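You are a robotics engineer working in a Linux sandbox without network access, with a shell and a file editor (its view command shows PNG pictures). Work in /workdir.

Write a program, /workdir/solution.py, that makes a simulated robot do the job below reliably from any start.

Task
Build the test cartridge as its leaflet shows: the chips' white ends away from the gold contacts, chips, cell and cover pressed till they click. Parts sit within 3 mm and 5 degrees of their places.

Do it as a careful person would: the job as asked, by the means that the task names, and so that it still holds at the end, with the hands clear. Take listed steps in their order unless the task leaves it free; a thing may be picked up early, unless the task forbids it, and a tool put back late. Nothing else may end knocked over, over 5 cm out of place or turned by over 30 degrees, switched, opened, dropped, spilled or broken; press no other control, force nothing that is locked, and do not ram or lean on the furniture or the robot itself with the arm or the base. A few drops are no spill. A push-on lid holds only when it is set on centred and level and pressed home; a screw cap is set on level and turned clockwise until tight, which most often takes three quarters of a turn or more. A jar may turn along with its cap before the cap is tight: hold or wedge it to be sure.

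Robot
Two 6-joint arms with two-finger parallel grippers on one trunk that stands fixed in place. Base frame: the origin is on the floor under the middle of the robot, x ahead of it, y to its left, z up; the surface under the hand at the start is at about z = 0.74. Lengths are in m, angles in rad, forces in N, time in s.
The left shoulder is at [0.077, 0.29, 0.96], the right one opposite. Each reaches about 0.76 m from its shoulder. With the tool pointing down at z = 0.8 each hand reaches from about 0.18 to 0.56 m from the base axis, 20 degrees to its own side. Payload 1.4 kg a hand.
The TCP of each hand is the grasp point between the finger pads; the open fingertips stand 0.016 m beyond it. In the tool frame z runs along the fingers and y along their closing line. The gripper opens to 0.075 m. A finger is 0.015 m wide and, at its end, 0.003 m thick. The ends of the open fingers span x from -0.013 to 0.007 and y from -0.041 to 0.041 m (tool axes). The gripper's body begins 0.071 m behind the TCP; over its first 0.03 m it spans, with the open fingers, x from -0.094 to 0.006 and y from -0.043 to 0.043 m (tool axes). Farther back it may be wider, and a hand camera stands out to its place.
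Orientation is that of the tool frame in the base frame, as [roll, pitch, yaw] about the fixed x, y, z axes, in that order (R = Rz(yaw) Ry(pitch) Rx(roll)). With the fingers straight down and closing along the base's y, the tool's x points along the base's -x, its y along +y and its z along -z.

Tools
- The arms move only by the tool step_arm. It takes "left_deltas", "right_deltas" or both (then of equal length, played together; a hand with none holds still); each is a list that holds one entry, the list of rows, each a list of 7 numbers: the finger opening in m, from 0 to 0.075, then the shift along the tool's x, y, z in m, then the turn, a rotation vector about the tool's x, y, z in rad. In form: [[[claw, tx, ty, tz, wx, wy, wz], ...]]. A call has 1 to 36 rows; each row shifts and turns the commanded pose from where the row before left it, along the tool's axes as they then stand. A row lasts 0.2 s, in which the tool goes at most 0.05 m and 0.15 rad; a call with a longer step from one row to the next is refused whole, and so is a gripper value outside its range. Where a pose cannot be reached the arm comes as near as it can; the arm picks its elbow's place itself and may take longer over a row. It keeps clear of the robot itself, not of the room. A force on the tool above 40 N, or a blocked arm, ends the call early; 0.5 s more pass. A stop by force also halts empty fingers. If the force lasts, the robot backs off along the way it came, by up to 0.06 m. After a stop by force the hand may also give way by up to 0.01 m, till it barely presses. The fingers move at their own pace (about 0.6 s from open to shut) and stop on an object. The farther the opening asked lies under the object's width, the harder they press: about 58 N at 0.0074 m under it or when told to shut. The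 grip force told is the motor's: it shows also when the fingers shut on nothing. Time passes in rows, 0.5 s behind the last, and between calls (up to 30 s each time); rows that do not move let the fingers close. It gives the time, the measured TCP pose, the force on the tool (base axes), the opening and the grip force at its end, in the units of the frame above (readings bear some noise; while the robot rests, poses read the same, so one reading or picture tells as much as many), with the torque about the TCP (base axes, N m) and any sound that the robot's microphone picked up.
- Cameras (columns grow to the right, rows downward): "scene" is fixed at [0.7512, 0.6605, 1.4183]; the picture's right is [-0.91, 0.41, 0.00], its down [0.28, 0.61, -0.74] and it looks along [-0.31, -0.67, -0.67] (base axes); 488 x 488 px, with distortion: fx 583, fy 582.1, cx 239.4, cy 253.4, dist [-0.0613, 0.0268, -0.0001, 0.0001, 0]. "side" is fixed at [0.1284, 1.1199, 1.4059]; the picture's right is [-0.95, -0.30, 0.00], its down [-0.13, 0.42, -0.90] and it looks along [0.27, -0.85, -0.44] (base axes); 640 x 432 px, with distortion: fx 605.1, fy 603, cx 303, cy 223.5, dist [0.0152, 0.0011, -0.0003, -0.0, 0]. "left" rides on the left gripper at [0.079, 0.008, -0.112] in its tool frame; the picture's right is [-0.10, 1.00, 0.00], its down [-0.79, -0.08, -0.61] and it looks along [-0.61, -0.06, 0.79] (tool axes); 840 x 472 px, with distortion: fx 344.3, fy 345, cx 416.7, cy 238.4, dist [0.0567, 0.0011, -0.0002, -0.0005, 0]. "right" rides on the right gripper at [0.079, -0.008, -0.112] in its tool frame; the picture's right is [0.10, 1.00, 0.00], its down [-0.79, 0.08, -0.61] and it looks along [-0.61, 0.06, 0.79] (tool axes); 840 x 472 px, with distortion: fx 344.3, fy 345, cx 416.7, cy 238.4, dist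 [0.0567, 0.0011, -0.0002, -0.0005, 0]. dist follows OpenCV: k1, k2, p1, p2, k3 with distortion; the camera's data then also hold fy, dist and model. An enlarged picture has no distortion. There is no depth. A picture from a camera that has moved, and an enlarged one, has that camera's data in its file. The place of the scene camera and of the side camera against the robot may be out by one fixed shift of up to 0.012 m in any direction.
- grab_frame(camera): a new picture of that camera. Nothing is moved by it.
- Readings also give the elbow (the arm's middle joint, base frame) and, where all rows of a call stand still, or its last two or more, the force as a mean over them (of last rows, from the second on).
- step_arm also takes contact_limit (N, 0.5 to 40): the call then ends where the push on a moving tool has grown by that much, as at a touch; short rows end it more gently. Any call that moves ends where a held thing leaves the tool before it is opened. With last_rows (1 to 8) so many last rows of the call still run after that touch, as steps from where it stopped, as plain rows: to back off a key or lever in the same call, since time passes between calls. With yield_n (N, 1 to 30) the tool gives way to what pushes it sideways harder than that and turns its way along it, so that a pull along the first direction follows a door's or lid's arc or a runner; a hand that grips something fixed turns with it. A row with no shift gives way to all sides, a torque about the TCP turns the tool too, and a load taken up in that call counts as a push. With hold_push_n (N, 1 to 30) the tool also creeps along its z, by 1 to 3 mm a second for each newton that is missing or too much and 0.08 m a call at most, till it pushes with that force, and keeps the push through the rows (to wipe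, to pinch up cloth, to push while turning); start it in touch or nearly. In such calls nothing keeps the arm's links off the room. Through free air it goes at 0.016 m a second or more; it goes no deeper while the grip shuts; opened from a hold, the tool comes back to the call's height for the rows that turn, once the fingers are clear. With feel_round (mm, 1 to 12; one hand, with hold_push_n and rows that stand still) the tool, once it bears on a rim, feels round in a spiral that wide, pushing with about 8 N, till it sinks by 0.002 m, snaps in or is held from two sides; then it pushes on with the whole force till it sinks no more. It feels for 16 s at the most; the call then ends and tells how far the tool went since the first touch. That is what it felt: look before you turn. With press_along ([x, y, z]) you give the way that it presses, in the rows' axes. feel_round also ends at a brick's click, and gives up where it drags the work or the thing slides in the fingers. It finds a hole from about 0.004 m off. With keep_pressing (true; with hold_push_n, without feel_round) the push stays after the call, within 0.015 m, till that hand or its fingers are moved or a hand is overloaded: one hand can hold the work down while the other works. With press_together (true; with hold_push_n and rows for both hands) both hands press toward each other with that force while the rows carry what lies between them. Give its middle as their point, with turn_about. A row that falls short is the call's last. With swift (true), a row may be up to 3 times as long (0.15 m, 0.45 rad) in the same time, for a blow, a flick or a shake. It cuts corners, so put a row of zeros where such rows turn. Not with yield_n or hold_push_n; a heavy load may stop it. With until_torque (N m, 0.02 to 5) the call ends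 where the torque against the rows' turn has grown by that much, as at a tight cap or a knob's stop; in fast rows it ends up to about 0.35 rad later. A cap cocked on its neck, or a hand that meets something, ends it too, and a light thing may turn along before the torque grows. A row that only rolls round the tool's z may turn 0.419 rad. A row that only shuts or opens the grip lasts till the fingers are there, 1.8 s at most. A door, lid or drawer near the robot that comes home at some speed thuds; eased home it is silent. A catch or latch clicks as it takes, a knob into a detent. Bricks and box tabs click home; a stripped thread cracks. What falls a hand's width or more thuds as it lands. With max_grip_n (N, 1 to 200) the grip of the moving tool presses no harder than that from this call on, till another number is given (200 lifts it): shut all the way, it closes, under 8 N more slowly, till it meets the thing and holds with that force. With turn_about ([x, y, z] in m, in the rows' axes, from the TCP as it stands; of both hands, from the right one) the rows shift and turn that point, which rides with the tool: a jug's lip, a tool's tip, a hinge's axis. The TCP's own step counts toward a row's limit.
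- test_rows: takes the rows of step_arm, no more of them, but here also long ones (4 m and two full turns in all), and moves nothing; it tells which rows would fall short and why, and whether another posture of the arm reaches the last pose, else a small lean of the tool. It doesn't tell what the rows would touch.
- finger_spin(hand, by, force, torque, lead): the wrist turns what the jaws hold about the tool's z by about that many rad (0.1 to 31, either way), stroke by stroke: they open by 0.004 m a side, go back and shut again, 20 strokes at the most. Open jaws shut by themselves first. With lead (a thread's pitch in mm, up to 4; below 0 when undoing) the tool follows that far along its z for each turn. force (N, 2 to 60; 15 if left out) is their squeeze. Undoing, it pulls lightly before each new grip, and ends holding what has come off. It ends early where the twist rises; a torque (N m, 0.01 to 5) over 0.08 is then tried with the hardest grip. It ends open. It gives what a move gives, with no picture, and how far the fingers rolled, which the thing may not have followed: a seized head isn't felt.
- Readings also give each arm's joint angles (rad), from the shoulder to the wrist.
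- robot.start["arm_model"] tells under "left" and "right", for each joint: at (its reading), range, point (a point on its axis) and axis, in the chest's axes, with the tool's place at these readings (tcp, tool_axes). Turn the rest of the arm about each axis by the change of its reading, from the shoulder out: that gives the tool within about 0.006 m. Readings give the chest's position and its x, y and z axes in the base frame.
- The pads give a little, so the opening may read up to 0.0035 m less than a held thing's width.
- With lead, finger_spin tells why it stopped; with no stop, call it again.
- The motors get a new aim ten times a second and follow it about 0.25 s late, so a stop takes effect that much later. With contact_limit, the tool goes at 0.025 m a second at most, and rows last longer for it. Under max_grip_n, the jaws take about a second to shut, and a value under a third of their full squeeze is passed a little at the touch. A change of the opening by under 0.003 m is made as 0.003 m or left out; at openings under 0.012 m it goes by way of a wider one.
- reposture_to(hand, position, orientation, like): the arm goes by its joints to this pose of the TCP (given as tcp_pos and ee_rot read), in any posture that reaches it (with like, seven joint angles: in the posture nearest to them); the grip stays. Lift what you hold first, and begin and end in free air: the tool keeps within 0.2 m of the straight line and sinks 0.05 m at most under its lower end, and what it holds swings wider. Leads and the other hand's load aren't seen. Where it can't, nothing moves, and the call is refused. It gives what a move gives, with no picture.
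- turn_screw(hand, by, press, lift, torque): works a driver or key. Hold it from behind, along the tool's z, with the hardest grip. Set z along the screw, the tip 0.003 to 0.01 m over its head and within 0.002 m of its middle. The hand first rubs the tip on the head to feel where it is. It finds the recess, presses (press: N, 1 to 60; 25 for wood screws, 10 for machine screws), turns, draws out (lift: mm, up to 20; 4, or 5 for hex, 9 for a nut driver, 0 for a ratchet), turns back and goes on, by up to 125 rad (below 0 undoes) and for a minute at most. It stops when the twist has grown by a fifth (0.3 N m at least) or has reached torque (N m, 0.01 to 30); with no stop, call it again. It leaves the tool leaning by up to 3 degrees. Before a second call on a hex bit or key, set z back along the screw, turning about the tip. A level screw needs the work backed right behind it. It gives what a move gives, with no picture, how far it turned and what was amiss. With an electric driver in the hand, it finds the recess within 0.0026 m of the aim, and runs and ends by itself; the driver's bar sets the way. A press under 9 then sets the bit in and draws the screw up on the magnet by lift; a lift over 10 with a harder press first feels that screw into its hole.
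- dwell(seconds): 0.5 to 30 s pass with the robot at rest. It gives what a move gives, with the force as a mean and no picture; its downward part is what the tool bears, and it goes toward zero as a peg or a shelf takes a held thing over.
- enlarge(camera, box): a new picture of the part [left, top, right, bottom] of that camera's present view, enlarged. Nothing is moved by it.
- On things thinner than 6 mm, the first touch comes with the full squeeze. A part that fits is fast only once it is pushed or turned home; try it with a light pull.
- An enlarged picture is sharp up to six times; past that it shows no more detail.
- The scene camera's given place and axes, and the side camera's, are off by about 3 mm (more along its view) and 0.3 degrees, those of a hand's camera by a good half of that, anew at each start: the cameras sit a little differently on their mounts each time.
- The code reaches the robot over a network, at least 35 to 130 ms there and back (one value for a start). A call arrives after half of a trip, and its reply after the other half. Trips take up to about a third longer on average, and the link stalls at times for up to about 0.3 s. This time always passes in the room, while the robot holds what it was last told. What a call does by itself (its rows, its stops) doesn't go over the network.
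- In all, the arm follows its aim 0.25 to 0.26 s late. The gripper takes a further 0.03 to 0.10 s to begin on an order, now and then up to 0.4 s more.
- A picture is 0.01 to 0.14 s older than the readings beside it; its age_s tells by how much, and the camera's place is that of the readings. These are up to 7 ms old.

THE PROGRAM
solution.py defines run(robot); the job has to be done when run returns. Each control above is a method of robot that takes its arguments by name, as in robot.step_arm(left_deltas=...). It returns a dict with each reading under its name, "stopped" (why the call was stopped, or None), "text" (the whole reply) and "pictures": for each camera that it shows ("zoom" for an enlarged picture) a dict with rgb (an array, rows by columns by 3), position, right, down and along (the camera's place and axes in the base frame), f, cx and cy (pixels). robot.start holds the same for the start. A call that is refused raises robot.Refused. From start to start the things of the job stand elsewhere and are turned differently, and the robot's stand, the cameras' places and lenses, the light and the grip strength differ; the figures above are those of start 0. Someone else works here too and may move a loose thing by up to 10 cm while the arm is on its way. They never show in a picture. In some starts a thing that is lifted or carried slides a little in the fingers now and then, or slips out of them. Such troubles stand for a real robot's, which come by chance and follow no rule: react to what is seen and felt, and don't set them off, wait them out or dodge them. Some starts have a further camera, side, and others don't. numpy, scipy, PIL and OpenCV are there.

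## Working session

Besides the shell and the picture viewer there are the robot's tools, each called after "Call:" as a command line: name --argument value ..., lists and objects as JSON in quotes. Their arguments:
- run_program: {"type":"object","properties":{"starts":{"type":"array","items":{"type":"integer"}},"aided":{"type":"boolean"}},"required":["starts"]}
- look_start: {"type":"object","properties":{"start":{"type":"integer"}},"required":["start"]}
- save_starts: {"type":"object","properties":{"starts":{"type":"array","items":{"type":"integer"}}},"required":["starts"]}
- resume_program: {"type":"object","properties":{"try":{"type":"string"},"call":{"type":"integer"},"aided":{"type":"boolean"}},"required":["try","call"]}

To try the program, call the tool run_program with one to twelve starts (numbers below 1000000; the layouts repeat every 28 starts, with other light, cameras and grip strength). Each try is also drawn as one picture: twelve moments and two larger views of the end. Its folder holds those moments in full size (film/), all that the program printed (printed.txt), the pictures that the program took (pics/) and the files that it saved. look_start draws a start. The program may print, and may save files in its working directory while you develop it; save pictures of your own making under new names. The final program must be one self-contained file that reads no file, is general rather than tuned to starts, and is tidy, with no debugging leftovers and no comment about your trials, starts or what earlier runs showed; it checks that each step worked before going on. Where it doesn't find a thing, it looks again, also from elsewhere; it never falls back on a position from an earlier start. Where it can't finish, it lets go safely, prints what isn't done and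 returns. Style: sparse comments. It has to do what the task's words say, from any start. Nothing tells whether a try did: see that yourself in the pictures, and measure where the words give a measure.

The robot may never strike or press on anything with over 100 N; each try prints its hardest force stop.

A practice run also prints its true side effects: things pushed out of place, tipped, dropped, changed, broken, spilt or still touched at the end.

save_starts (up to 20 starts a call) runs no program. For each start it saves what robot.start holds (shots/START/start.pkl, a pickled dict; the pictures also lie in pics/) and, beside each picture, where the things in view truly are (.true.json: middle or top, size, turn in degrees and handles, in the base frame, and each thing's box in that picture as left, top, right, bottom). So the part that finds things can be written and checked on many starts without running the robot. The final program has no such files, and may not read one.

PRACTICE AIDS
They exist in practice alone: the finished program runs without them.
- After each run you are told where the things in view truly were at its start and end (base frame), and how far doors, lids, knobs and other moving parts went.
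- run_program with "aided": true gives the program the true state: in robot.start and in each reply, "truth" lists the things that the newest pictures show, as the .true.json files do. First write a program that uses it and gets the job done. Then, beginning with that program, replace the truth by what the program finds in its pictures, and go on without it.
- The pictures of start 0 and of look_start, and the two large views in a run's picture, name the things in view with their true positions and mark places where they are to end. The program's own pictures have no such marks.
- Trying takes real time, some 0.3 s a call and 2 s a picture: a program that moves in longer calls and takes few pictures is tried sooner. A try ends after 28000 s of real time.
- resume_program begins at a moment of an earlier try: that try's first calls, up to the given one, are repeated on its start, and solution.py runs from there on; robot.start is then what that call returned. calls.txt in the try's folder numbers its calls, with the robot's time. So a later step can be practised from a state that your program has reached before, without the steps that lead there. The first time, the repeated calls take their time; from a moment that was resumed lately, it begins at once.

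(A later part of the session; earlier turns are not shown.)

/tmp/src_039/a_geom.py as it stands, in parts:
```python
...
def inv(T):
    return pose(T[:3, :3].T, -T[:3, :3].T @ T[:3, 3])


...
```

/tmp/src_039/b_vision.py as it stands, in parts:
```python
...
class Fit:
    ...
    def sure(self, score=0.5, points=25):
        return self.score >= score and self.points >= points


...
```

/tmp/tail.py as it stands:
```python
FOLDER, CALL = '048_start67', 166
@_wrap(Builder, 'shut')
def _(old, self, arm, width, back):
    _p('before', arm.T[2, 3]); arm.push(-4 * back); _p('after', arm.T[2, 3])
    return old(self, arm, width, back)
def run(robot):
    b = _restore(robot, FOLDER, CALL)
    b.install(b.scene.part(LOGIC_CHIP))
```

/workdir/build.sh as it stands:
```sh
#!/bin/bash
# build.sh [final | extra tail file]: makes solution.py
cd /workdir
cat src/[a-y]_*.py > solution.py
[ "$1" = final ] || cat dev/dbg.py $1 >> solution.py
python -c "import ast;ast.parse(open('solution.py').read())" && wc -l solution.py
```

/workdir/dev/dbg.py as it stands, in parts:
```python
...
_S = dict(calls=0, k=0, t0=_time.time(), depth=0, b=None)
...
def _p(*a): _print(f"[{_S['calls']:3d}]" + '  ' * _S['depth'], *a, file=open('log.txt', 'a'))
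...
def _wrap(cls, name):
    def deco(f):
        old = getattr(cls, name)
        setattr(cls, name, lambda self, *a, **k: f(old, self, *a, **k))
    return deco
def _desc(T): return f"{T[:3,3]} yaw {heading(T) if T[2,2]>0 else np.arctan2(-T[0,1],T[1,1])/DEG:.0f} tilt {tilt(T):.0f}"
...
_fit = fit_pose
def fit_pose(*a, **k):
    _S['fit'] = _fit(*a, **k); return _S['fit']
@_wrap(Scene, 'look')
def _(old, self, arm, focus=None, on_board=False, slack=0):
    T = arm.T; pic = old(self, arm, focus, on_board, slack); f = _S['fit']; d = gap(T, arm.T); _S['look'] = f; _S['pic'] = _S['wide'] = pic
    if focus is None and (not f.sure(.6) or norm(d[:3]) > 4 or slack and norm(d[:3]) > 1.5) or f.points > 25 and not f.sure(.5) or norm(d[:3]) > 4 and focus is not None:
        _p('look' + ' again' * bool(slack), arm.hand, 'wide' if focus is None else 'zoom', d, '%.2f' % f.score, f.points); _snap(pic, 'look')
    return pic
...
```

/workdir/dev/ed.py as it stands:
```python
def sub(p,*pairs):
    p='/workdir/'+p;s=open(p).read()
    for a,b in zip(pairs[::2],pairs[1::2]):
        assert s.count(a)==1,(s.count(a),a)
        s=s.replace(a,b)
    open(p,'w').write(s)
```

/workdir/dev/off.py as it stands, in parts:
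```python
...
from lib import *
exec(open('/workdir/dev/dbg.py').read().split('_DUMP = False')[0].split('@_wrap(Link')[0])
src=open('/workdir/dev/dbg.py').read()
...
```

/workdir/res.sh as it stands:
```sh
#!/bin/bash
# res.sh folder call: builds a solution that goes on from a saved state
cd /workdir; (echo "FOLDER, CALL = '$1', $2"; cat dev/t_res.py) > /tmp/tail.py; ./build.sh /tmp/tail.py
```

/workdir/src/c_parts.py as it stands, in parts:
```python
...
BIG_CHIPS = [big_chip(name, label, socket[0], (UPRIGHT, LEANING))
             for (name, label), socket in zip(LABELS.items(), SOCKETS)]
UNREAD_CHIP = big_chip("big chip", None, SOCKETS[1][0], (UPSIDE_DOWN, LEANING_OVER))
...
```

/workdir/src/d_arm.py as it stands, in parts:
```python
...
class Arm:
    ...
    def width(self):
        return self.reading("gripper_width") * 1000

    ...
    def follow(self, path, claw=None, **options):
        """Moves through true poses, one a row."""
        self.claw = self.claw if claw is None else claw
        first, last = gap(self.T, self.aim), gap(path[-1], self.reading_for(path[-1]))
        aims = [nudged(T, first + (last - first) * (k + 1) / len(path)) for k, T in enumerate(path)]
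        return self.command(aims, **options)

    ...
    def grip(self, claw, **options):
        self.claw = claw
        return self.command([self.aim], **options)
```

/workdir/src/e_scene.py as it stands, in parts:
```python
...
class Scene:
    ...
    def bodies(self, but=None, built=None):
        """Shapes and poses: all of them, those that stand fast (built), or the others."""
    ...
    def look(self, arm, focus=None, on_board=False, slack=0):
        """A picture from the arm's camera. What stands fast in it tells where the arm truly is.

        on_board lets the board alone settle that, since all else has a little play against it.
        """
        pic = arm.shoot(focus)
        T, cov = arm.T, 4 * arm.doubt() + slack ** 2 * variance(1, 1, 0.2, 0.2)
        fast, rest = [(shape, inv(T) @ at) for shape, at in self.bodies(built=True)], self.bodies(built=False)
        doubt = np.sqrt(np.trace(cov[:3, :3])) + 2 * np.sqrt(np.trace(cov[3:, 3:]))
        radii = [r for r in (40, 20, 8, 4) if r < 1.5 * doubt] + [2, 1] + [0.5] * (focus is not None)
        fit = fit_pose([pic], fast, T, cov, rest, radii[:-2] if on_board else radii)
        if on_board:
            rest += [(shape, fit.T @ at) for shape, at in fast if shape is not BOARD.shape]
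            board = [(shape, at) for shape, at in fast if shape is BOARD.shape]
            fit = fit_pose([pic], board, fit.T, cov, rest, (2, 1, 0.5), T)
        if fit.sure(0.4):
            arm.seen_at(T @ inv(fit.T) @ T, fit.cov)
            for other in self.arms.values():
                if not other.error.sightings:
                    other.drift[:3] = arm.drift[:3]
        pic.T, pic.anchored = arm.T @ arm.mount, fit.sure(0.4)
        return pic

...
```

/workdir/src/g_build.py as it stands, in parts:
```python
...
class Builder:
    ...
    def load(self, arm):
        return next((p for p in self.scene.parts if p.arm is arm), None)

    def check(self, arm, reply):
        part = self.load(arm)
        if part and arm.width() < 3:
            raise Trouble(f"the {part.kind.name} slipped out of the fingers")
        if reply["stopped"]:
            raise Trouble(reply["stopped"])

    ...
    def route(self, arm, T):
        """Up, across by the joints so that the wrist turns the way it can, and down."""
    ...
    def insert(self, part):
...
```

View /workdir/view/a.png

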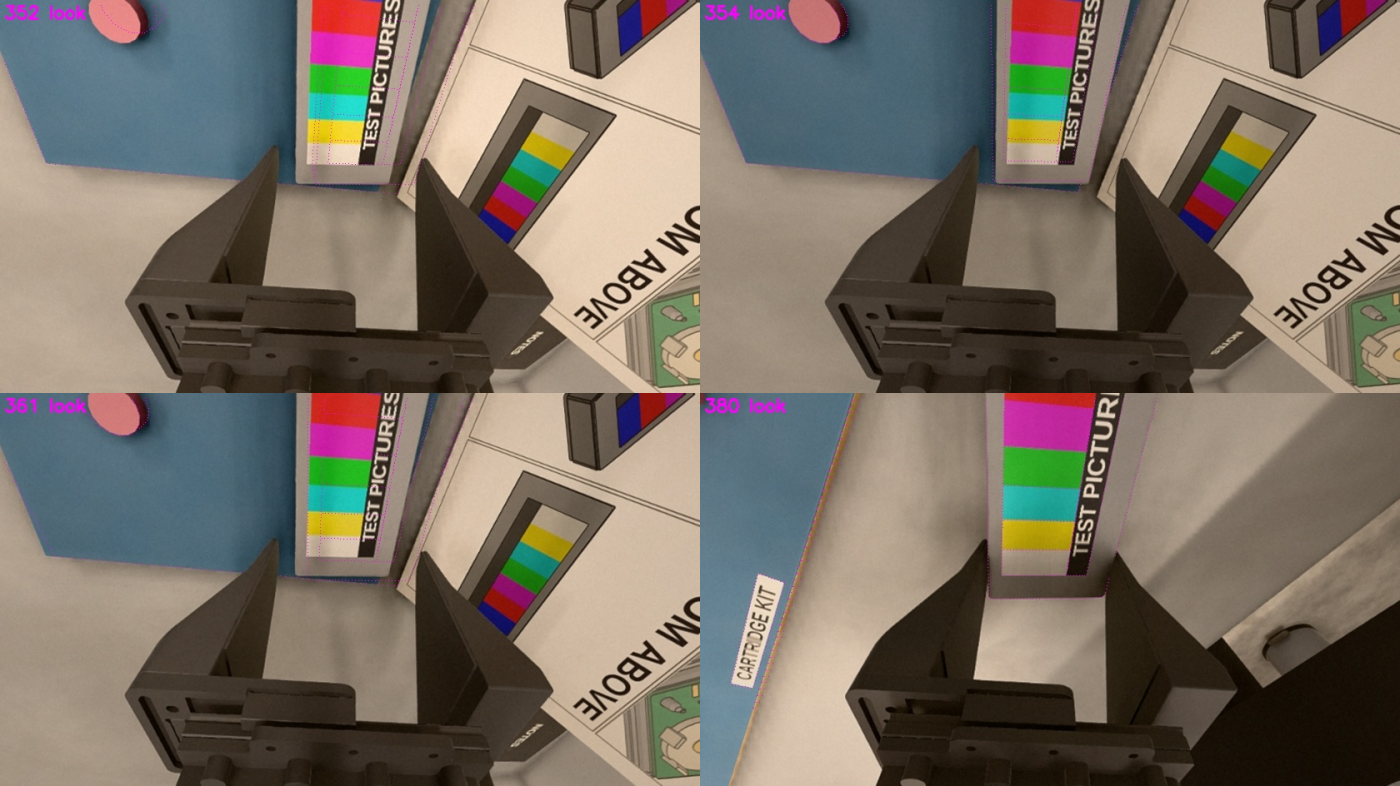

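```bash
cd /workdir && cat > /tmp/e.py <<'E'
import sys; sys.path.insert(0,'/workdir/dev')
from ed import sub
sub('src/e_scene.py',
'''        fast, rest = [(shape, inv(T) @ at) for shape, at in self.bodies(built=True)], self.bodies(built=False)
        doubt = np.sqrt(np.trace(cov[:3, :3])) + 2 * np.sqrt(np.trace(cov[3:, 3:]))
        radii = [r for r in (40, 20, 8, 4) if r < 1.5 * doubt] + [2, 1] + [0.5] * (focus is not None)
        fit = fit_pose([pic], fast, T, cov, rest, radii[:-2] if on_board else radii)
''','''        fast = [(shape, inv(T) @ at) for shape, at in self.bodies(built=True)]
        rest = self.bodies(built=False)
        doubt = np.sqrt(np.trace(cov[:3, :3])) + 2 * np.sqrt(np.trace(cov[3:, 3:]))
        radii = [r for r in (40, 20, 8, 4) if r < 1.5 * doubt] + [2, 1]
        radii += [0.5] * (focus is not None)
        fit = fit_pose([pic], fast, T, cov, rest, radii[:-2] if on_board else radii)
        if slack:
            near = fit_pose([pic], fast, T, cov, rest, (4, 2, 1))
            fit = max(fit, near, key=lambda f: f.score * f.sure(0.4))
''')
sub('dev/dbg.py','''T = arm.T; pic = old(self, arm, focus, on_board, slack); f = _S['fit']''','''T = arm.T; _S['fits'] = []; pic = old(self, arm, focus, on_board, slack); f = max(_S['fits'], key=lambda f: f.score * f.sure(.4)) if slack else _S['fit']''',
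'''    _S['fit'] = _fit(*a, **k); return _S['fit']''','''    _S['fit'] = _fit(*a, **k); _S['fits'] = _S.get('fits', [])[-3:] + [_S['fit']]; return _S['fit']''')
E
python /tmp/e.py && ./res.sh 049_start83 348
```

```text
2352 solution.py
```

Call:
resume_program --try "049_start83" --call 348

```text
start 83: the program ran to its end; ended at 526 s after 79 calls; force stops 0; side effects: none; picture: runs/053_start83/film.png
truly, at the start (base frame, m): cartridge board middle [0.573, 0.205, 0.767], turned -90.0 degrees; program chip middle [0.42, 0.068, 0.754], turned -118.0 degrees; picture chip middle [0.439, -0.058, 0.756], turned 140.0 degrees; memory chip middle [0.45, 0.15, 0.756], turned -170.0 degrees; logic chip middle [0.48, -0.105, 0.763], turned -90.0 degrees; coin cell middle [0.48, -0.175, 0.763], turned -90.0 degrees; cartridge cover middle [0.587, -0.181, 0.761], turned 96.0 degrees; cartridge bottom shell middle [0.51, 0.02, 0.757], turned -90.0 degrees; cartridge kit board middle [0.525, 0.02, 0.751], turned -90.0 degrees
truly, at the end (base frame, m): cartridge board middle [0.51, 0.019, 0.762], turned -90.0 degrees; program chip middle [0.515, 0.064, 0.766], turned -90.0 degrees; picture chip middle [0.515, 0.041, 0.765], turned -90.0 degrees; memory chip middle [0.515, 0.018, 0.765], turned -90.0 degrees; logic chip middle [0.515, 0.0, 0.766], turned -90.0 degrees; coin cell middle [0.516, -0.023, 0.765], turned -90.0 degrees; cartridge cover middle [0.51, 0.02, 0.764], turned -90.0 degrees
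[384] Trouble: the cover is not where it was
[427] The cartridge is built.
```

```bash
cd /workdir && cut -c1-170 runs/053_start83/log.txt
```

```text
[348] PICK cover [ 575.7 -178.1  754.5] yaw -174 tilt 0 t=410 real=534
[350]   look right wide [-1.6  6.2  5.4  0.2  0.1  0. ] 0.93 102
[353]   find cover True [ 2.5 -3.7 -3.3 -0.4  0.1 -0.5] 0.86 241
[353]   close right w 58.8 [ 580.9 -223.6  774.6] yaw -84 tilt 172
[359]   home 3 [-0.   0.7  3.6] [-0.  -1.4  0.1] [ 0.1 -0.7  0.1  0.1  0.3  0.1] look 0.90
[362]   gripped 58.6 [ 0.5 -1.1 -0.7  0.3  0.4  0.1]
[364] LAY_DOWN cover [ 575.6 -181.9  763.8] yaw -174 tilt 0 t=431 real=561
[367]   look right wide [ 4.   0.2 -7.4  0.4  0.3  0. ] 0.83 187
[369]   look again right wide [ 0.2  1.7 -5.6  0.6 -1.3  0.1] 0.86 209
[371]   look again right wide [-0.1  0.4 -2.   0.1 -0.7  0. ] 0.86 199
[378]   find cover True [-0.2 -2.1 -6.8 -0.2  1.2 -0.4] 0.81 207
[378] PICK cover [ 339.4 -156.   733.2] yaw 30 tilt 1 t=449 real=584
[382]   find cover False [ 2.9 -7.2  5.6 -0.6  0.9 -0.2] 0.17 50
[384]   find cover False [ 3.3 10.  16.8  4.7  6.  -1.1] 0.23 61
[384] Trouble: the cover is not where it was
[384] RECOVER t=462 real=597
[387] kit [511.3  17.8 751. ] yaw 0 tilt 0 0.1
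[388] search right [ 292.7 -156.4  903.3] yaw -0 tilt 175
[390] find cover False [ 0.2  2.1 -2.5  0.1  0.6  2.4] 0.10 58
[391] find cover False [ 2.5  1.7 -0.6 -0.7  0.5  0. ] 0.07 28
[392] FOUND cover [ 321.4 -110.2  740.5] yaw 30 tilt 0
[392] identify cover [ 327.4 -112.6  740. ] True (1.1s)
[392] PICK cover [ 321.4 -110.2  740.5] yaw 30 tilt 0 t=474 real=613
[396]   close left w 58.0 [ 319.7 -107.4  766.4] yaw -60 tilt 155
[400]   home 2 [1.8 1.9 2.7] [ 0.2 -0.7 -0.6 -0.1  0.2 -0. ] look 0.93
[403]   gripped 57.6 [-0.4 -0.7 -0.9 -0.1  0.2 -0.1]
[405] INSERT cover [ 318.8 -111.5  756.7] yaw 30 tilt 1 t=497 real=639
[416]   home 4 [0.9 1.  2.6] [-0.7  0.9 -0.1] [-0.5 -0.9 -0.2] [-0.4  0.1 -0.8 -0.1  0.1 -0. ] look 0.85
[418]   misfit [0.3 1.9 0.2] [-0.2 -0.1  1.9 -0.2 -0.1 -0. ]
[420]   *** heard: snap
[422]   bear True [1. 0. 2.] [-3.  2.  9.] grip 46 [500.9  21.6 778.9] yaw -90 tilt 155
[425] misfit [0.3 0.7 0.1] [-0.1 -0.2  0.7  0.   0.   0.1]
[425] RECOVER t=519 real=687
[427] The cartridge is built.
[427] real 693
```

```bash
cd /workdir && cat > dev/t_drop.py <<'E'
_DROP = dict(todo=None)
@_wrap(Builder, 'travel')
def _(old, self, arm, T, claw=None):
    part = self.load(arm)
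    if _DROP['todo'] is None:
        _DROP['rng'] = np.random.default_rng(int(self.link.robot.start['pictures']['scene']['rgb'].sum()))
        _DROP['todo'] = set(DROPS)
    tag = part and ('big' if part.kind in BIG_CHIPS + [UNREAD_CHIP] else part.kind.name)
    if tag in _DROP['todo'] and sys._getframe(2).f_code.co_name == 'insert' and (tag != 'big' or _DROP['rng'].random() < .5):
        _DROP['todo'].discard(tag); path = self.route(arm, T); k = max(1, int(len(path) * _DROP['rng'].uniform(.3, 1.0)))
        self.parked.discard(arm); arm.follow(path[:k]); _p('DROP', part.kind.name, _desc(part.T))
        arm.grip(arm.width() + 8); arm.grip(0); self.check(arm, dict(stopped=None))
    return old(self, arm, T, claw)
E
(echo "import sys; DROPS = ['board', 'big', 'logic chip', 'coin cell', 'cover']"; cat dev/t_drop.py) > /tmp/tail.py; ./build.sh /tmp/tail.py; tail -25 dev/dbg.py | head -16 | cut -c1-200
```

```text
2358 solution.py
    class R:
        start = _pickle.load(open(f'/workdir/runs/{folder}/start.pkl', 'rb'))
        def __getattr__(s, n): return getattr(robot, n)
    _S['resumed'] = R.start; b = Builder(R()); st = _pickle.load(open(f'/workdir/runs/{folder}/s{call:03d}.pkl', 'rb')); sc = b.scene
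    b.link.readings.update(st['readings']); sc.kit = st['kit']; sc.fastened = [_KINDS[n] for n in st.get('fastened', [])]; b.parked = {b.arms[h] for h in st['parked']}; _S['calls'] = call
    for h, d in st['arms'].items():
        a = b.arms[h]; a.error.__dict__.update(d.pop('err')); a.__dict__.update(d); a.drift = np.r_[a.drift, 0, 0, 0][:6]
    for name, T, built, h, held in st['parts']:
        p = Part(_KINDS[name], T); p.built, p.arm, p.held = built, h and b.arms[h], held
        (sc.fastened.append(p.kind) if built and p.kind.presses else sc.parts.append(p))
    return b
def _trace(name):
    @_wrap(Builder, name)
    def _(old, self, *a, **k):
        _save(); part = a[0] if a and isinstance(a[0], Part) else None
        _p(name.upper(), *([part.kind.name, _desc(part.T)] if part else []), 't=%.0f real=%.0f' % (self.link.readings['time_s'], _time.time() - _S['t0'])); _S['depth'] += 1
```

Call:
run_program --starts '[100,101,102,104,105,106,107,108,109,110,111,112]'

```text
start 100: the program ran to its end; ended at 839 s after 577 calls; force stops 0; side effects: none; picture: runs/054_start100/film.png
truly, at the start (base frame, m): cartridge board middle [0.523, 0.205, 0.767], turned -90.0 degrees; program chip middle [0.344, 0.167, 0.745], turned 6.0 degrees; picture chip middle [0.488, 0.297, 0.756], turned 117.0 degrees; memory chip middle [0.342, 0.251, 0.745], turned -21.0 degrees; logic chip middle [0.43, -0.105, 0.763], turned -90.0 degrees; coin cell middle [0.43, -0.175, 0.763], turned -90.0 degrees; cartridge cover middle [0.557, 0.019, 0.761], turned 80.0 degrees; cartridge bottom shell middle [0.46, 0.02, 0.757], turned -90.0 degrees; cartridge kit board middle [0.475, 0.02, 0.751], turned -90.0 degrees
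truly, at the end (base frame, m): cartridge board middle [0.46, 0.02, 0.762], turned -90.0 degrees; program chip middle [0.464, 0.065, 0.765], turned -89.0 degrees; picture chip middle [0.465, 0.042, 0.766], turned -90.0 degrees; memory chip middle [0.464, 0.019, 0.765], turned -90.0 degrees; logic chip middle [0.465, 0.001, 0.766], turned -90.0 degrees; coin cell middle [0.466, -0.022, 0.765], turned -90.0 degrees; cartridge cover middle [0.46, 0.02, 0.764], turned -90.0 degrees
[54] Trouble: the board slipped out of the fingers
[122] Trouble: the picture chip slipped out of the fingers
[360] Trouble: the logic chip slipped out of the fingers
[395] Trouble: the logic chip could not be gripped where it lay
[448] Trouble: the coin cell slipped out of the fingers
[526] Trouble: the cover slipped out of the fingers
[577] The cartridge is built.

start 101: the program ran to its end; ended at 749 s after 552 calls; force stops 0; side effects: none; picture: runs/054_start101/film.png
truly, at the start (base frame, m): cartridge board middle [0.573, 0.305, 0.767], turned -90.0 degrees; program chip middle [0.652, 0.357, 0.745], turned -14.0 degrees; picture chip middle [0.445, 0.314, 0.759], turned 60.0 degrees; memory chip middle [0.596, 0.443, 0.745], turned -129.0 degrees; logic chip middle [0.48, -0.005, 0.763], turned -90.0 degrees; coin cell middle [0.48, -0.075, 0.763], turned -90.0 degrees; cartridge cover middle [0.603, 0.012, 0.761], turned -106.0 degrees; cartridge bottom shell middle [0.51, 0.12, 0.757], turned -90.0 degrees; cartridge kit board middle [0.525, 0.12, 0.751], turned -90.0 degrees
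truly, at the end (base frame, m): cartridge board middle [0.51, 0.12, 0.762], turned -90.0 degrees; program chip middle [0.515, 0.164, 0.765], turned -90.0 degrees; picture chip middle [0.515, 0.142, 0.766], turned -91.0 degrees; memory chip middle [0.515, 0.118, 0.765], turned -90.0 degrees; logic chip middle [0.514, 0.1, 0.765], turned -90.0 degrees; coin cell middle [0.516, 0.078, 0.765], turned -90.0 degrees; cartridge cover middle [0.511, 0.12, 0.764], turned -90.0 degrees; cartridge bottom shell middle [0.511, 0.12, 0.757], turned -90.0 degrees; cartridge kit board middle [0.525, 0.12, 0.751], turned -90.0 degrees
[75] Trouble: the board slipped out of the fingers
[145] Trouble: the picture chip slipped out of the fingers
[350] Trouble: the logic chip slipped out of the fingers
[431] Trouble: the coin cell slipped out of the fingers
[494] Trouble: the cover slipped out of the fingers
[552] The cartridge is built.

start 102: the program ran to its end; ended at 786 s after 554 calls; force stops 0; side effects: none; picture: runs/054_start102/film.png
truly, at the start (base frame, m): cartridge board middle [0.573, 0.155, 0.767], turned -90.0 degrees; program chip middle [0.409, 0.159, 0.745], turned 165.0 degrees; picture chip middle [0.396, -0.153, 0.745], turned -25.0 degrees; memory chip middle [0.544, 0.281, 0.745], turned -102.0 degrees; logic chip middle [0.48, -0.155, 0.763], turned -90.0 degrees; coin cell middle [0.48, -0.225, 0.763], turned -90.0 degrees; cartridge cover middle [0.6, 0.006, 0.761], turned 96.0 degrees
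truly, at the end (base frame, m): cartridge board middle [0.511, -0.03, 0.762], turned -90.0 degrees; program chip middle [0.516, 0.015, 0.765], turned -90.0 degrees; picture chip middle [0.515, -0.008, 0.765], turned -90.0 degrees; memory chip middle [0.515, -0.031, 0.765], turned -90.0 degrees; logic chip middle [0.515, -0.05, 0.765], turned -90.0 degrees; coin cell middle [0.517, -0.072, 0.765], turned -90.0 degrees; cartridge cover middle [0.511, -0.03, 0.764], turned -90.0 degrees
[36] Trouble: the board slipped out of the fingers
[91] Trouble: the program chip is not where it was
[155] Trouble: the memory chip slipped out of the fingers
[364] Trouble: the logic chip slipped out of the fingers
[441] Trouble: the coin cell slipped out of the fingers
[515] Trouble: the cover slipped out of the fingers
[554] The cartridge is built.

start 104: the program ran to its end; ended at 735 s after 558 calls; force stops 0; side effects: none; picture: runs/054_start104/film.png
truly, at the start (base frame, m): cartridge board middle [0.573, 0.105, 0.767], turned -90.0 degrees; program chip middle [0.444, 0.041, 0.756], turned -164.0 degrees; picture chip middle [0.535, 0.011, 0.756], turned 106.0 degrees; memory chip middle [0.436, 0.143, 0.756], turned -34.0 degrees; logic chip middle [0.48, -0.205, 0.763], turned -90.0 degrees; coin cell middle [0.48, -0.275, 0.763], turned -90.0 degrees; cartridge cover middle [0.563, -0.223, 0.761], turned -74.0 degrees
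truly, at the end (base frame, m): cartridge board middle [0.511, -0.081, 0.762], turned -90.0 degrees; program chip middle [0.515, -0.036, 0.765], turned -90.0 degrees; picture chip middle [0.515, -0.059, 0.765], turned -90.0 degrees; memory chip middle [0.515, -0.082, 0.765], turned -90.0 degrees; logic chip middle [0.515, -0.1, 0.766], turned -90.0 degrees; coin cell middle [0.517, -0.123, 0.765], turned 90.0 degrees; cartridge cover middle [0.511, -0.08, 0.764], turned -90.0 degrees
[66] Trouble: the board slipped out of the fingers
[186] Trouble: the memory chip slipped out of the fingers
[201] Trouble: the picture chip is not where it was
[407] Trouble: the logic chip slipped out of the fingers
[456] Trouble: the coin cell slipped out of the fingers
[519] Trouble: the cover slipped out of the fingers
[558] The cartridge is built.

start 105: the program ran to its end; ended at 680 s after 470 calls; force stops 0; side effects: none; picture: runs/054_start105/film.png
truly, at the start (base frame, m): cartridge board middle [0.523, 0.205, 0.767], turned -90.0 degrees; program chip middle [0.345, 0.176, 0.745], turned 153.0 degrees; picture chip middle [0.45, 0.18, 0.756], turned -80.0 degrees; memory chip middle [0.394, 0.076, 0.756], turned 103.0 degrees; logic chip middle [0.43, -0.105, 0.763], turned -90.0 degrees; coin cell middle [0.43, -0.175, 0.763], turned -90.0 degrees; cartridge cover middle [0.523, -0.165, 0.761], turned -90.0 degrees; cartridge bottom shell middle [0.46, 0.02, 0.757], turned -90.0 degrees; cartridge kit board middle [0.475, 0.02, 0.751], turned -90.0 degrees
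truly, at the end (base frame, m): cartridge board middle [0.461, 0.02, 0.762], turned -90.0 degrees; program chip middle [0.465, 0.065, 0.765], turned -90.0 degrees; picture chip middle [0.465, 0.042, 0.765], turned -90.0 degrees; memory chip middle [0.465, 0.019, 0.765], turned -90.0 degrees; logic chip middle [0.465, 0.001, 0.765], turned -90.0 degrees; coin cell middle [0.467, -0.022, 0.765], turned -90.0 degrees; cartridge cover middle [0.461, 0.02, 0.764], turned -90.0 degrees
[34] Trouble: the board slipped out of the fingers
[85] Trouble: the picture chip slipped out of the fingers
[177] Trouble: the big chip could not be gripped where it lay
[201] Trouble: the big chip is not where it was
[304] Trouble: the logic chip slipped out of the fingers
[367] Trouble: the coin cell slipped out of the fingers
[407] Trouble: the cover slipped out of the fingers
[470] The cartridge is built.

start 106: the program ran to its end; ended at 913 s after 592 calls; force stops 0; side effects: none; picture: runs/054_start106/film.png
truly, at the start (base frame, m): cartridge board middle [0.573, 0.255, 0.767], turned -90.0 degrees; program chip middle [0.529, 0.379, 0.745], turned -86.0 degrees; picture chip middle [0.438, 0.075, 0.756], turned -73.0 degrees; memory chip middle [0.652, 0.279, 0.745], turned 131.0 degrees; logic chip middle [0.48, -0.055, 0.763], turned -90.0 degrees; coin cell middle [0.48, -0.125, 0.763], turned -90.0 degrees; cartridge cover middle [0.593, -0.127, 0.761], turned -113.0 degrees
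truly, at the end (base frame, m): cartridge board middle [0.511, 0.069, 0.762], turned -90.0 degrees; program chip middle [0.514, 0.114, 0.765], turned -90.0 degrees; picture chip middle [0.515, 0.091, 0.766], turned -90.0 degrees; memory chip middle [0.515, 0.068, 0.765], turned -90.0 degrees; logic chip middle [0.515, 0.05, 0.765], turned -90.0 degrees; coin cell middle [0.517, 0.027, 0.765], turned -90.0 degrees; cartridge cover middle [0.51, 0.07, 0.764], turned -90.0 degrees
[50] Trouble: the board slipped out of the fingers
[178] Trouble: the program chip slipped out of the fingers
[304] Trouble: the logic chip slipped out of the fingers
[375] Trouble: the coin cell slipped out of the fingers
[407] Trouble: the fingers do not get round the coin cell
[530] Trouble: the cover slipped out of the fingers
[592] The cartridge is built.

start 107: the program ran to its end; ended at 960 s after 840 calls; force stops 0; side effects: none; picture: runs/054_start107/film.png
truly, at the start (base frame, m): cartridge board middle [0.573, 0.105, 0.767], turned -90.0 degrees; program chip middle [0.398, -0.076, 0.745], turned -161.0 degrees; picture chip middle [0.427, 0.08, 0.756], turned 105.0 degrees; memory chip middle [0.44, -0.165, 0.756], turned 121.0 degrees; logic chip middle [0.48, -0.205, 0.763], turned -90.0 degrees; coin cell middle [0.48, -0.275, 0.763], turned -90.0 degrees; cartridge cover middle [0.578, -0.291, 0.761], turned 93.0 degrees
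truly, at the end (base frame, m): cartridge board middle [0.514, -0.077, 0.762], turned -90.0 degrees; program chip middle [0.398, -0.076, 0.745], turned -161.0 degrees; picture chip middle [0.396, 0.026, 0.745], turned 117.0 degrees; memory chip middle [0.519, -0.078, 0.768], turned -89.0 degrees; logic chip middle [0.483, -0.203, 0.763], turned -90.0 degrees; coin cell middle [0.483, -0.273, 0.763], turned -90.0 degrees; cartridge cover middle [0.581, -0.289, 0.761], turned 93.0 degrees
[59] Trouble: the board slipped out of the fingers
[116] Trouble: the memory chip slipped out of the fingers
[193] Trouble: the memory chip does not sit in its place
[264] Trouble: the memory chip does not sit in its place
[335] Trouble: the memory chip does not sit in its place
[406] Trouble: the memory chip does not sit in its place
[481] Trouble: the memory chip does not sit in its place
[552] Trouble: the memory chip does not sit in its place
[623] Trouble: the memory chip does not sit in its place
[694] Trouble: the memory chip does not sit in its place
[765] Trouble: the memory chip does not sit in its place
[838] Trouble: the memory chip does not sit in its place
[838] Giving up: the memory chip does not sit in its place
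[840] Not fitted: program chip, picture chip, memory chip, logic chip, coin cell, cover

start 108: the program ran to its end; ended at 800 s after 650 calls; force stops 0; side effects: none; picture: runs/054_start108/film.png
truly, at the start (base frame, m): cartridge board middle [0.573, 0.105, 0.767], turned -90.0 degrees; program chip middle [0.44, -0.058, 0.756], turned -61.0 degrees; picture chip middle [0.396, 0.152, 0.745], turned -150.0 degrees; memory chip middle [0.417, -0.116, 0.752], turned -81.0 degrees; logic chip middle [0.48, -0.205, 0.763], turned -90.0 degrees; coin cell middle [0.48, -0.275, 0.763], turned -90.0 degrees; cartridge cover middle [0.6, -0.176, 0.761], turned -97.0 degrees
truly, at the end (base frame, m): cartridge board middle [0.512, -0.08, 0.762], turned -90.0 degrees; program chip middle [0.516, -0.035, 0.765], turned -90.0 degrees; picture chip middle [0.516, -0.058, 0.765], turned -91.0 degrees; memory chip middle [0.516, -0.081, 0.765], turned -90.0 degrees; logic chip middle [0.516, -0.099, 0.765], turned -90.0 degrees; coin cell middle [0.517, -0.122, 0.765], turned 179.0 degrees; cartridge cover middle [0.512, -0.079, 0.764], turned -90.0 degrees; cartridge bottom shell middle [0.512, -0.079, 0.757], turned -90.0 degrees
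[57] Trouble: the board slipped out of the fingers
[100] Trouble: the memory chip is not where it was
[120] Trouble: the memory chip slipped out of the fingers
[281] Trouble: the logic chip slipped out of the fingers
[353] Trouble: the logic chip does not sit in its place
[424] Trouble: the logic chip does not sit in its place
[493] Trouble: the logic chip does not sit in its place
[533] Trouble: the coin cell slipped out of the fingers
[587] Trouble: the cover slipped out of the fingers
[650] The cartridge is built.

start 109: the program ran to its end; ended at 737 s after 569 calls; force stops 0; side effects: none; picture: runs/054_start109/film.png
truly, at the start (base frame, m): cartridge board middle [0.573, 0.205, 0.767], turned -90.0 degrees; program chip middle [0.437, 0.223, 0.756], turned 115.0 degrees; picture chip middle [0.5, 0.296, 0.756], turned -136.0 degrees; memory chip middle [0.437, 0.008, 0.756], turned 153.0 degrees; logic chip middle [0.48, -0.105, 0.763], turned -90.0 degrees; coin cell middle [0.48, -0.175, 0.763], turned -90.0 degrees; cartridge cover middle [0.581, -0.107, 0.761], turned 169.0 degrees
truly, at the end (base frame, m): cartridge board middle [0.511, 0.02, 0.762], turned -90.0 degrees; program chip middle [0.515, 0.065, 0.765], turned -90.0 degrees; picture chip middle [0.515, 0.042, 0.765], turned -90.0 degrees; memory chip middle [0.515, 0.019, 0.766], turned -90.0 degrees; logic chip middle [0.515, 0.0, 0.765], turned 91.0 degrees; coin cell middle [0.517, -0.022, 0.765], turned 0.0 degrees; cartridge cover middle [0.511, 0.02, 0.764], turned -90.0 degrees
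[35] Trouble: the board slipped out of the fingers
[59] Trouble: stopped in row 9 (left hand): the held thing left the tool; the commanded pose is now the measured one
[109] Trouble: the picture chip slipped out of the fingers
[290] Trouble: the logic chip slipped out of the fingers
[320] Trouble: the logic chip is not where it was
[430] Trouble: the coin cell slipped out of the fingers
[513] Trouble: the cover slipped out of the fingers
[569] The cartridge is built.

start 110: the program ran to its end; ended at 660 s after 463 calls; force stops 0; side effects: none; picture: runs/054_start110/film.png
truly, at the start (base frame, m): cartridge board middle [0.523, 0.205, 0.767], turned -90.0 degrees; program chip middle [0.386, 0.09, 0.756], turned -151.0 degrees; picture chip middle [0.609, 0.282, 0.745], turned 46.0 degrees; memory chip middle [0.465, 0.115, 0.756], turned 77.0 degrees; logic chip middle [0.43, -0.105, 0.763], turned -90.0 degrees; coin cell middle [0.43, -0.175, 0.763], turned -90.0 degrees; cartridge cover middle [0.525, -0.109, 0.761], turned -21.0 degrees; cartridge bottom shell middle [0.46, 0.02, 0.757], turned -90.0 degrees; cartridge kit board middle [0.475, 0.02, 0.751], turned -90.0 degrees; cartridge leaflet middle [0.712, 0.017, 0.873], turned -90.0 degrees
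truly, at the end (base frame, m): cartridge board middle [0.46, 0.02, 0.762], turned -90.0 degrees; program chip middle [0.465, 0.065, 0.765], turned -90.0 degrees; picture chip middle [0.464, 0.042, 0.765], turned -90.0 degrees; memory chip middle [0.464, 0.019, 0.765], turned -90.0 degrees; logic chip middle [0.465, 0.001, 0.766], turned -91.0 degrees; coin cell middle [0.466, -0.022, 0.765], turned -90.0 degrees; cartridge cover middle [0.46, 0.02, 0.764], turned -90.0 degrees
[48] Trouble: the board slipped out of the fingers
[93] Trouble: the program chip slipped out of the fingers
[108] Trouble: the program chip is not where it was
[268] Trouble: the logic chip slipped out of the fingers
[288] Trouble: the logic chip could not be gripped where it lay
[344] Trouble: the coin cell slipped out of the fingers
[403] Trouble: the cover slipped out of the fingers
[463] The cartridge is built.

start 111: the program ran to its end; ended at 829 s after 572 calls; force stops 0; side effects: none; picture: runs/054_start111/film.png
truly, at the start (base frame, m): cartridge board middle [0.573, 0.205, 0.767], turned -90.0 degrees; program chip middle [0.42, 0.068, 0.754], turned -118.0 degrees; picture chip middle [0.439, -0.058, 0.756], turned 140.0 degrees; memory chip middle [0.45, 0.15, 0.756], turned -170.0 degrees; logic chip middle [0.48, -0.105, 0.763], turned -90.0 degrees; coin cell middle [0.48, -0.175, 0.763], turned -90.0 degrees; cartridge cover middle [0.587, -0.181, 0.761], turned 96.0 degrees; cartridge bottom shell middle [0.51, 0.02, 0.757], turned -90.0 degrees; cartridge kit board middle [0.525, 0.02, 0.751], turned -90.0 degrees
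truly, at the end (base frame, m): cartridge board middle [0.511, 0.019, 0.762], turned -90.0 degrees; program chip middle [0.515, 0.064, 0.766], turned -90.0 degrees; picture chip middle [0.515, 0.041, 0.766], turned -90.0 degrees; memory chip middle [0.515, 0.018, 0.766], turned -90.0 degrees; coin cell middle [0.517, -0.023, 0.765], turned -90.0 degrees; cartridge cover middle [0.511, 0.02, 0.764], turned -90.0 degrees
[34] Trouble: the board slipped out of the fingers
[67] Trouble: stopped in row 10 (left hand): the held thing left the tool; the commanded pose is now the measured one
[115] Trouble: the program chip slipped out of the fingers
[271] Trouble: the logic chip slipped out of the fingers
[382] Trouble: the coin cell slipped out of the fingers
[491] Trouble: the cover slipped out of the fingers
[514] Trouble: stopped in row 10 (left hand): the held thing left the tool; the commanded pose is now the measured one
[572] The cartridge is built.

start 112: the program ran to its end; ended at 855 s after 621 calls; force stops 0; side effects: none; picture: runs/054_start112/film.png
truly, at the start (base frame, m): cartridge board middle [0.573, 0.205, 0.767], turned -90.0 degrees; program chip middle [0.508, 0.334, 0.745], turned 136.0 degrees; picture chip middle [0.398, -0.062, 0.745], turned -159.0 degrees; memory chip middle [0.401, 0.173, 0.745], turned 10.0 degrees; logic chip middle [0.48, -0.105, 0.763], turned -90.0 degrees; coin cell middle [0.48, -0.175, 0.763], turned -90.0 degrees; cartridge cover middle [0.591, -0.155, 0.761], turned -45.0 degrees; cartridge bottom shell middle [0.51, 0.02, 0.757], turned -90.0 degrees; cartridge kit board middle [0.525, 0.02, 0.751], turned -90.0 degrees
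truly, at the end (base frame, m): cartridge board middle [0.511, 0.02, 0.762], turned -90.0 degrees; program chip middle [0.515, 0.065, 0.765], turned -90.0 degrees; picture chip middle [0.515, 0.042, 0.766], turned -90.0 degrees; memory chip middle [0.515, 0.019, 0.766], turned -90.0 degrees; logic chip middle [0.515, 0.0, 0.765], turned -90.0 degrees; coin cell middle [0.516, -0.022, 0.765], turned 0.0 degrees; cartridge cover middle [0.51, 0.02, 0.764], turned -90.0 degrees
[35] Trouble: the board slipped out of the fingers
[50] Trouble: the board is not where it was
[96] Trouble: the program chip slipped out of the fingers
[357] Trouble: the logic chip slipped out of the fingers
[495] Trouble: the coin cell slipped out of the fingers
[581] Trouble: the cover slipped out of the fingers
[621] The cartridge is built.
```

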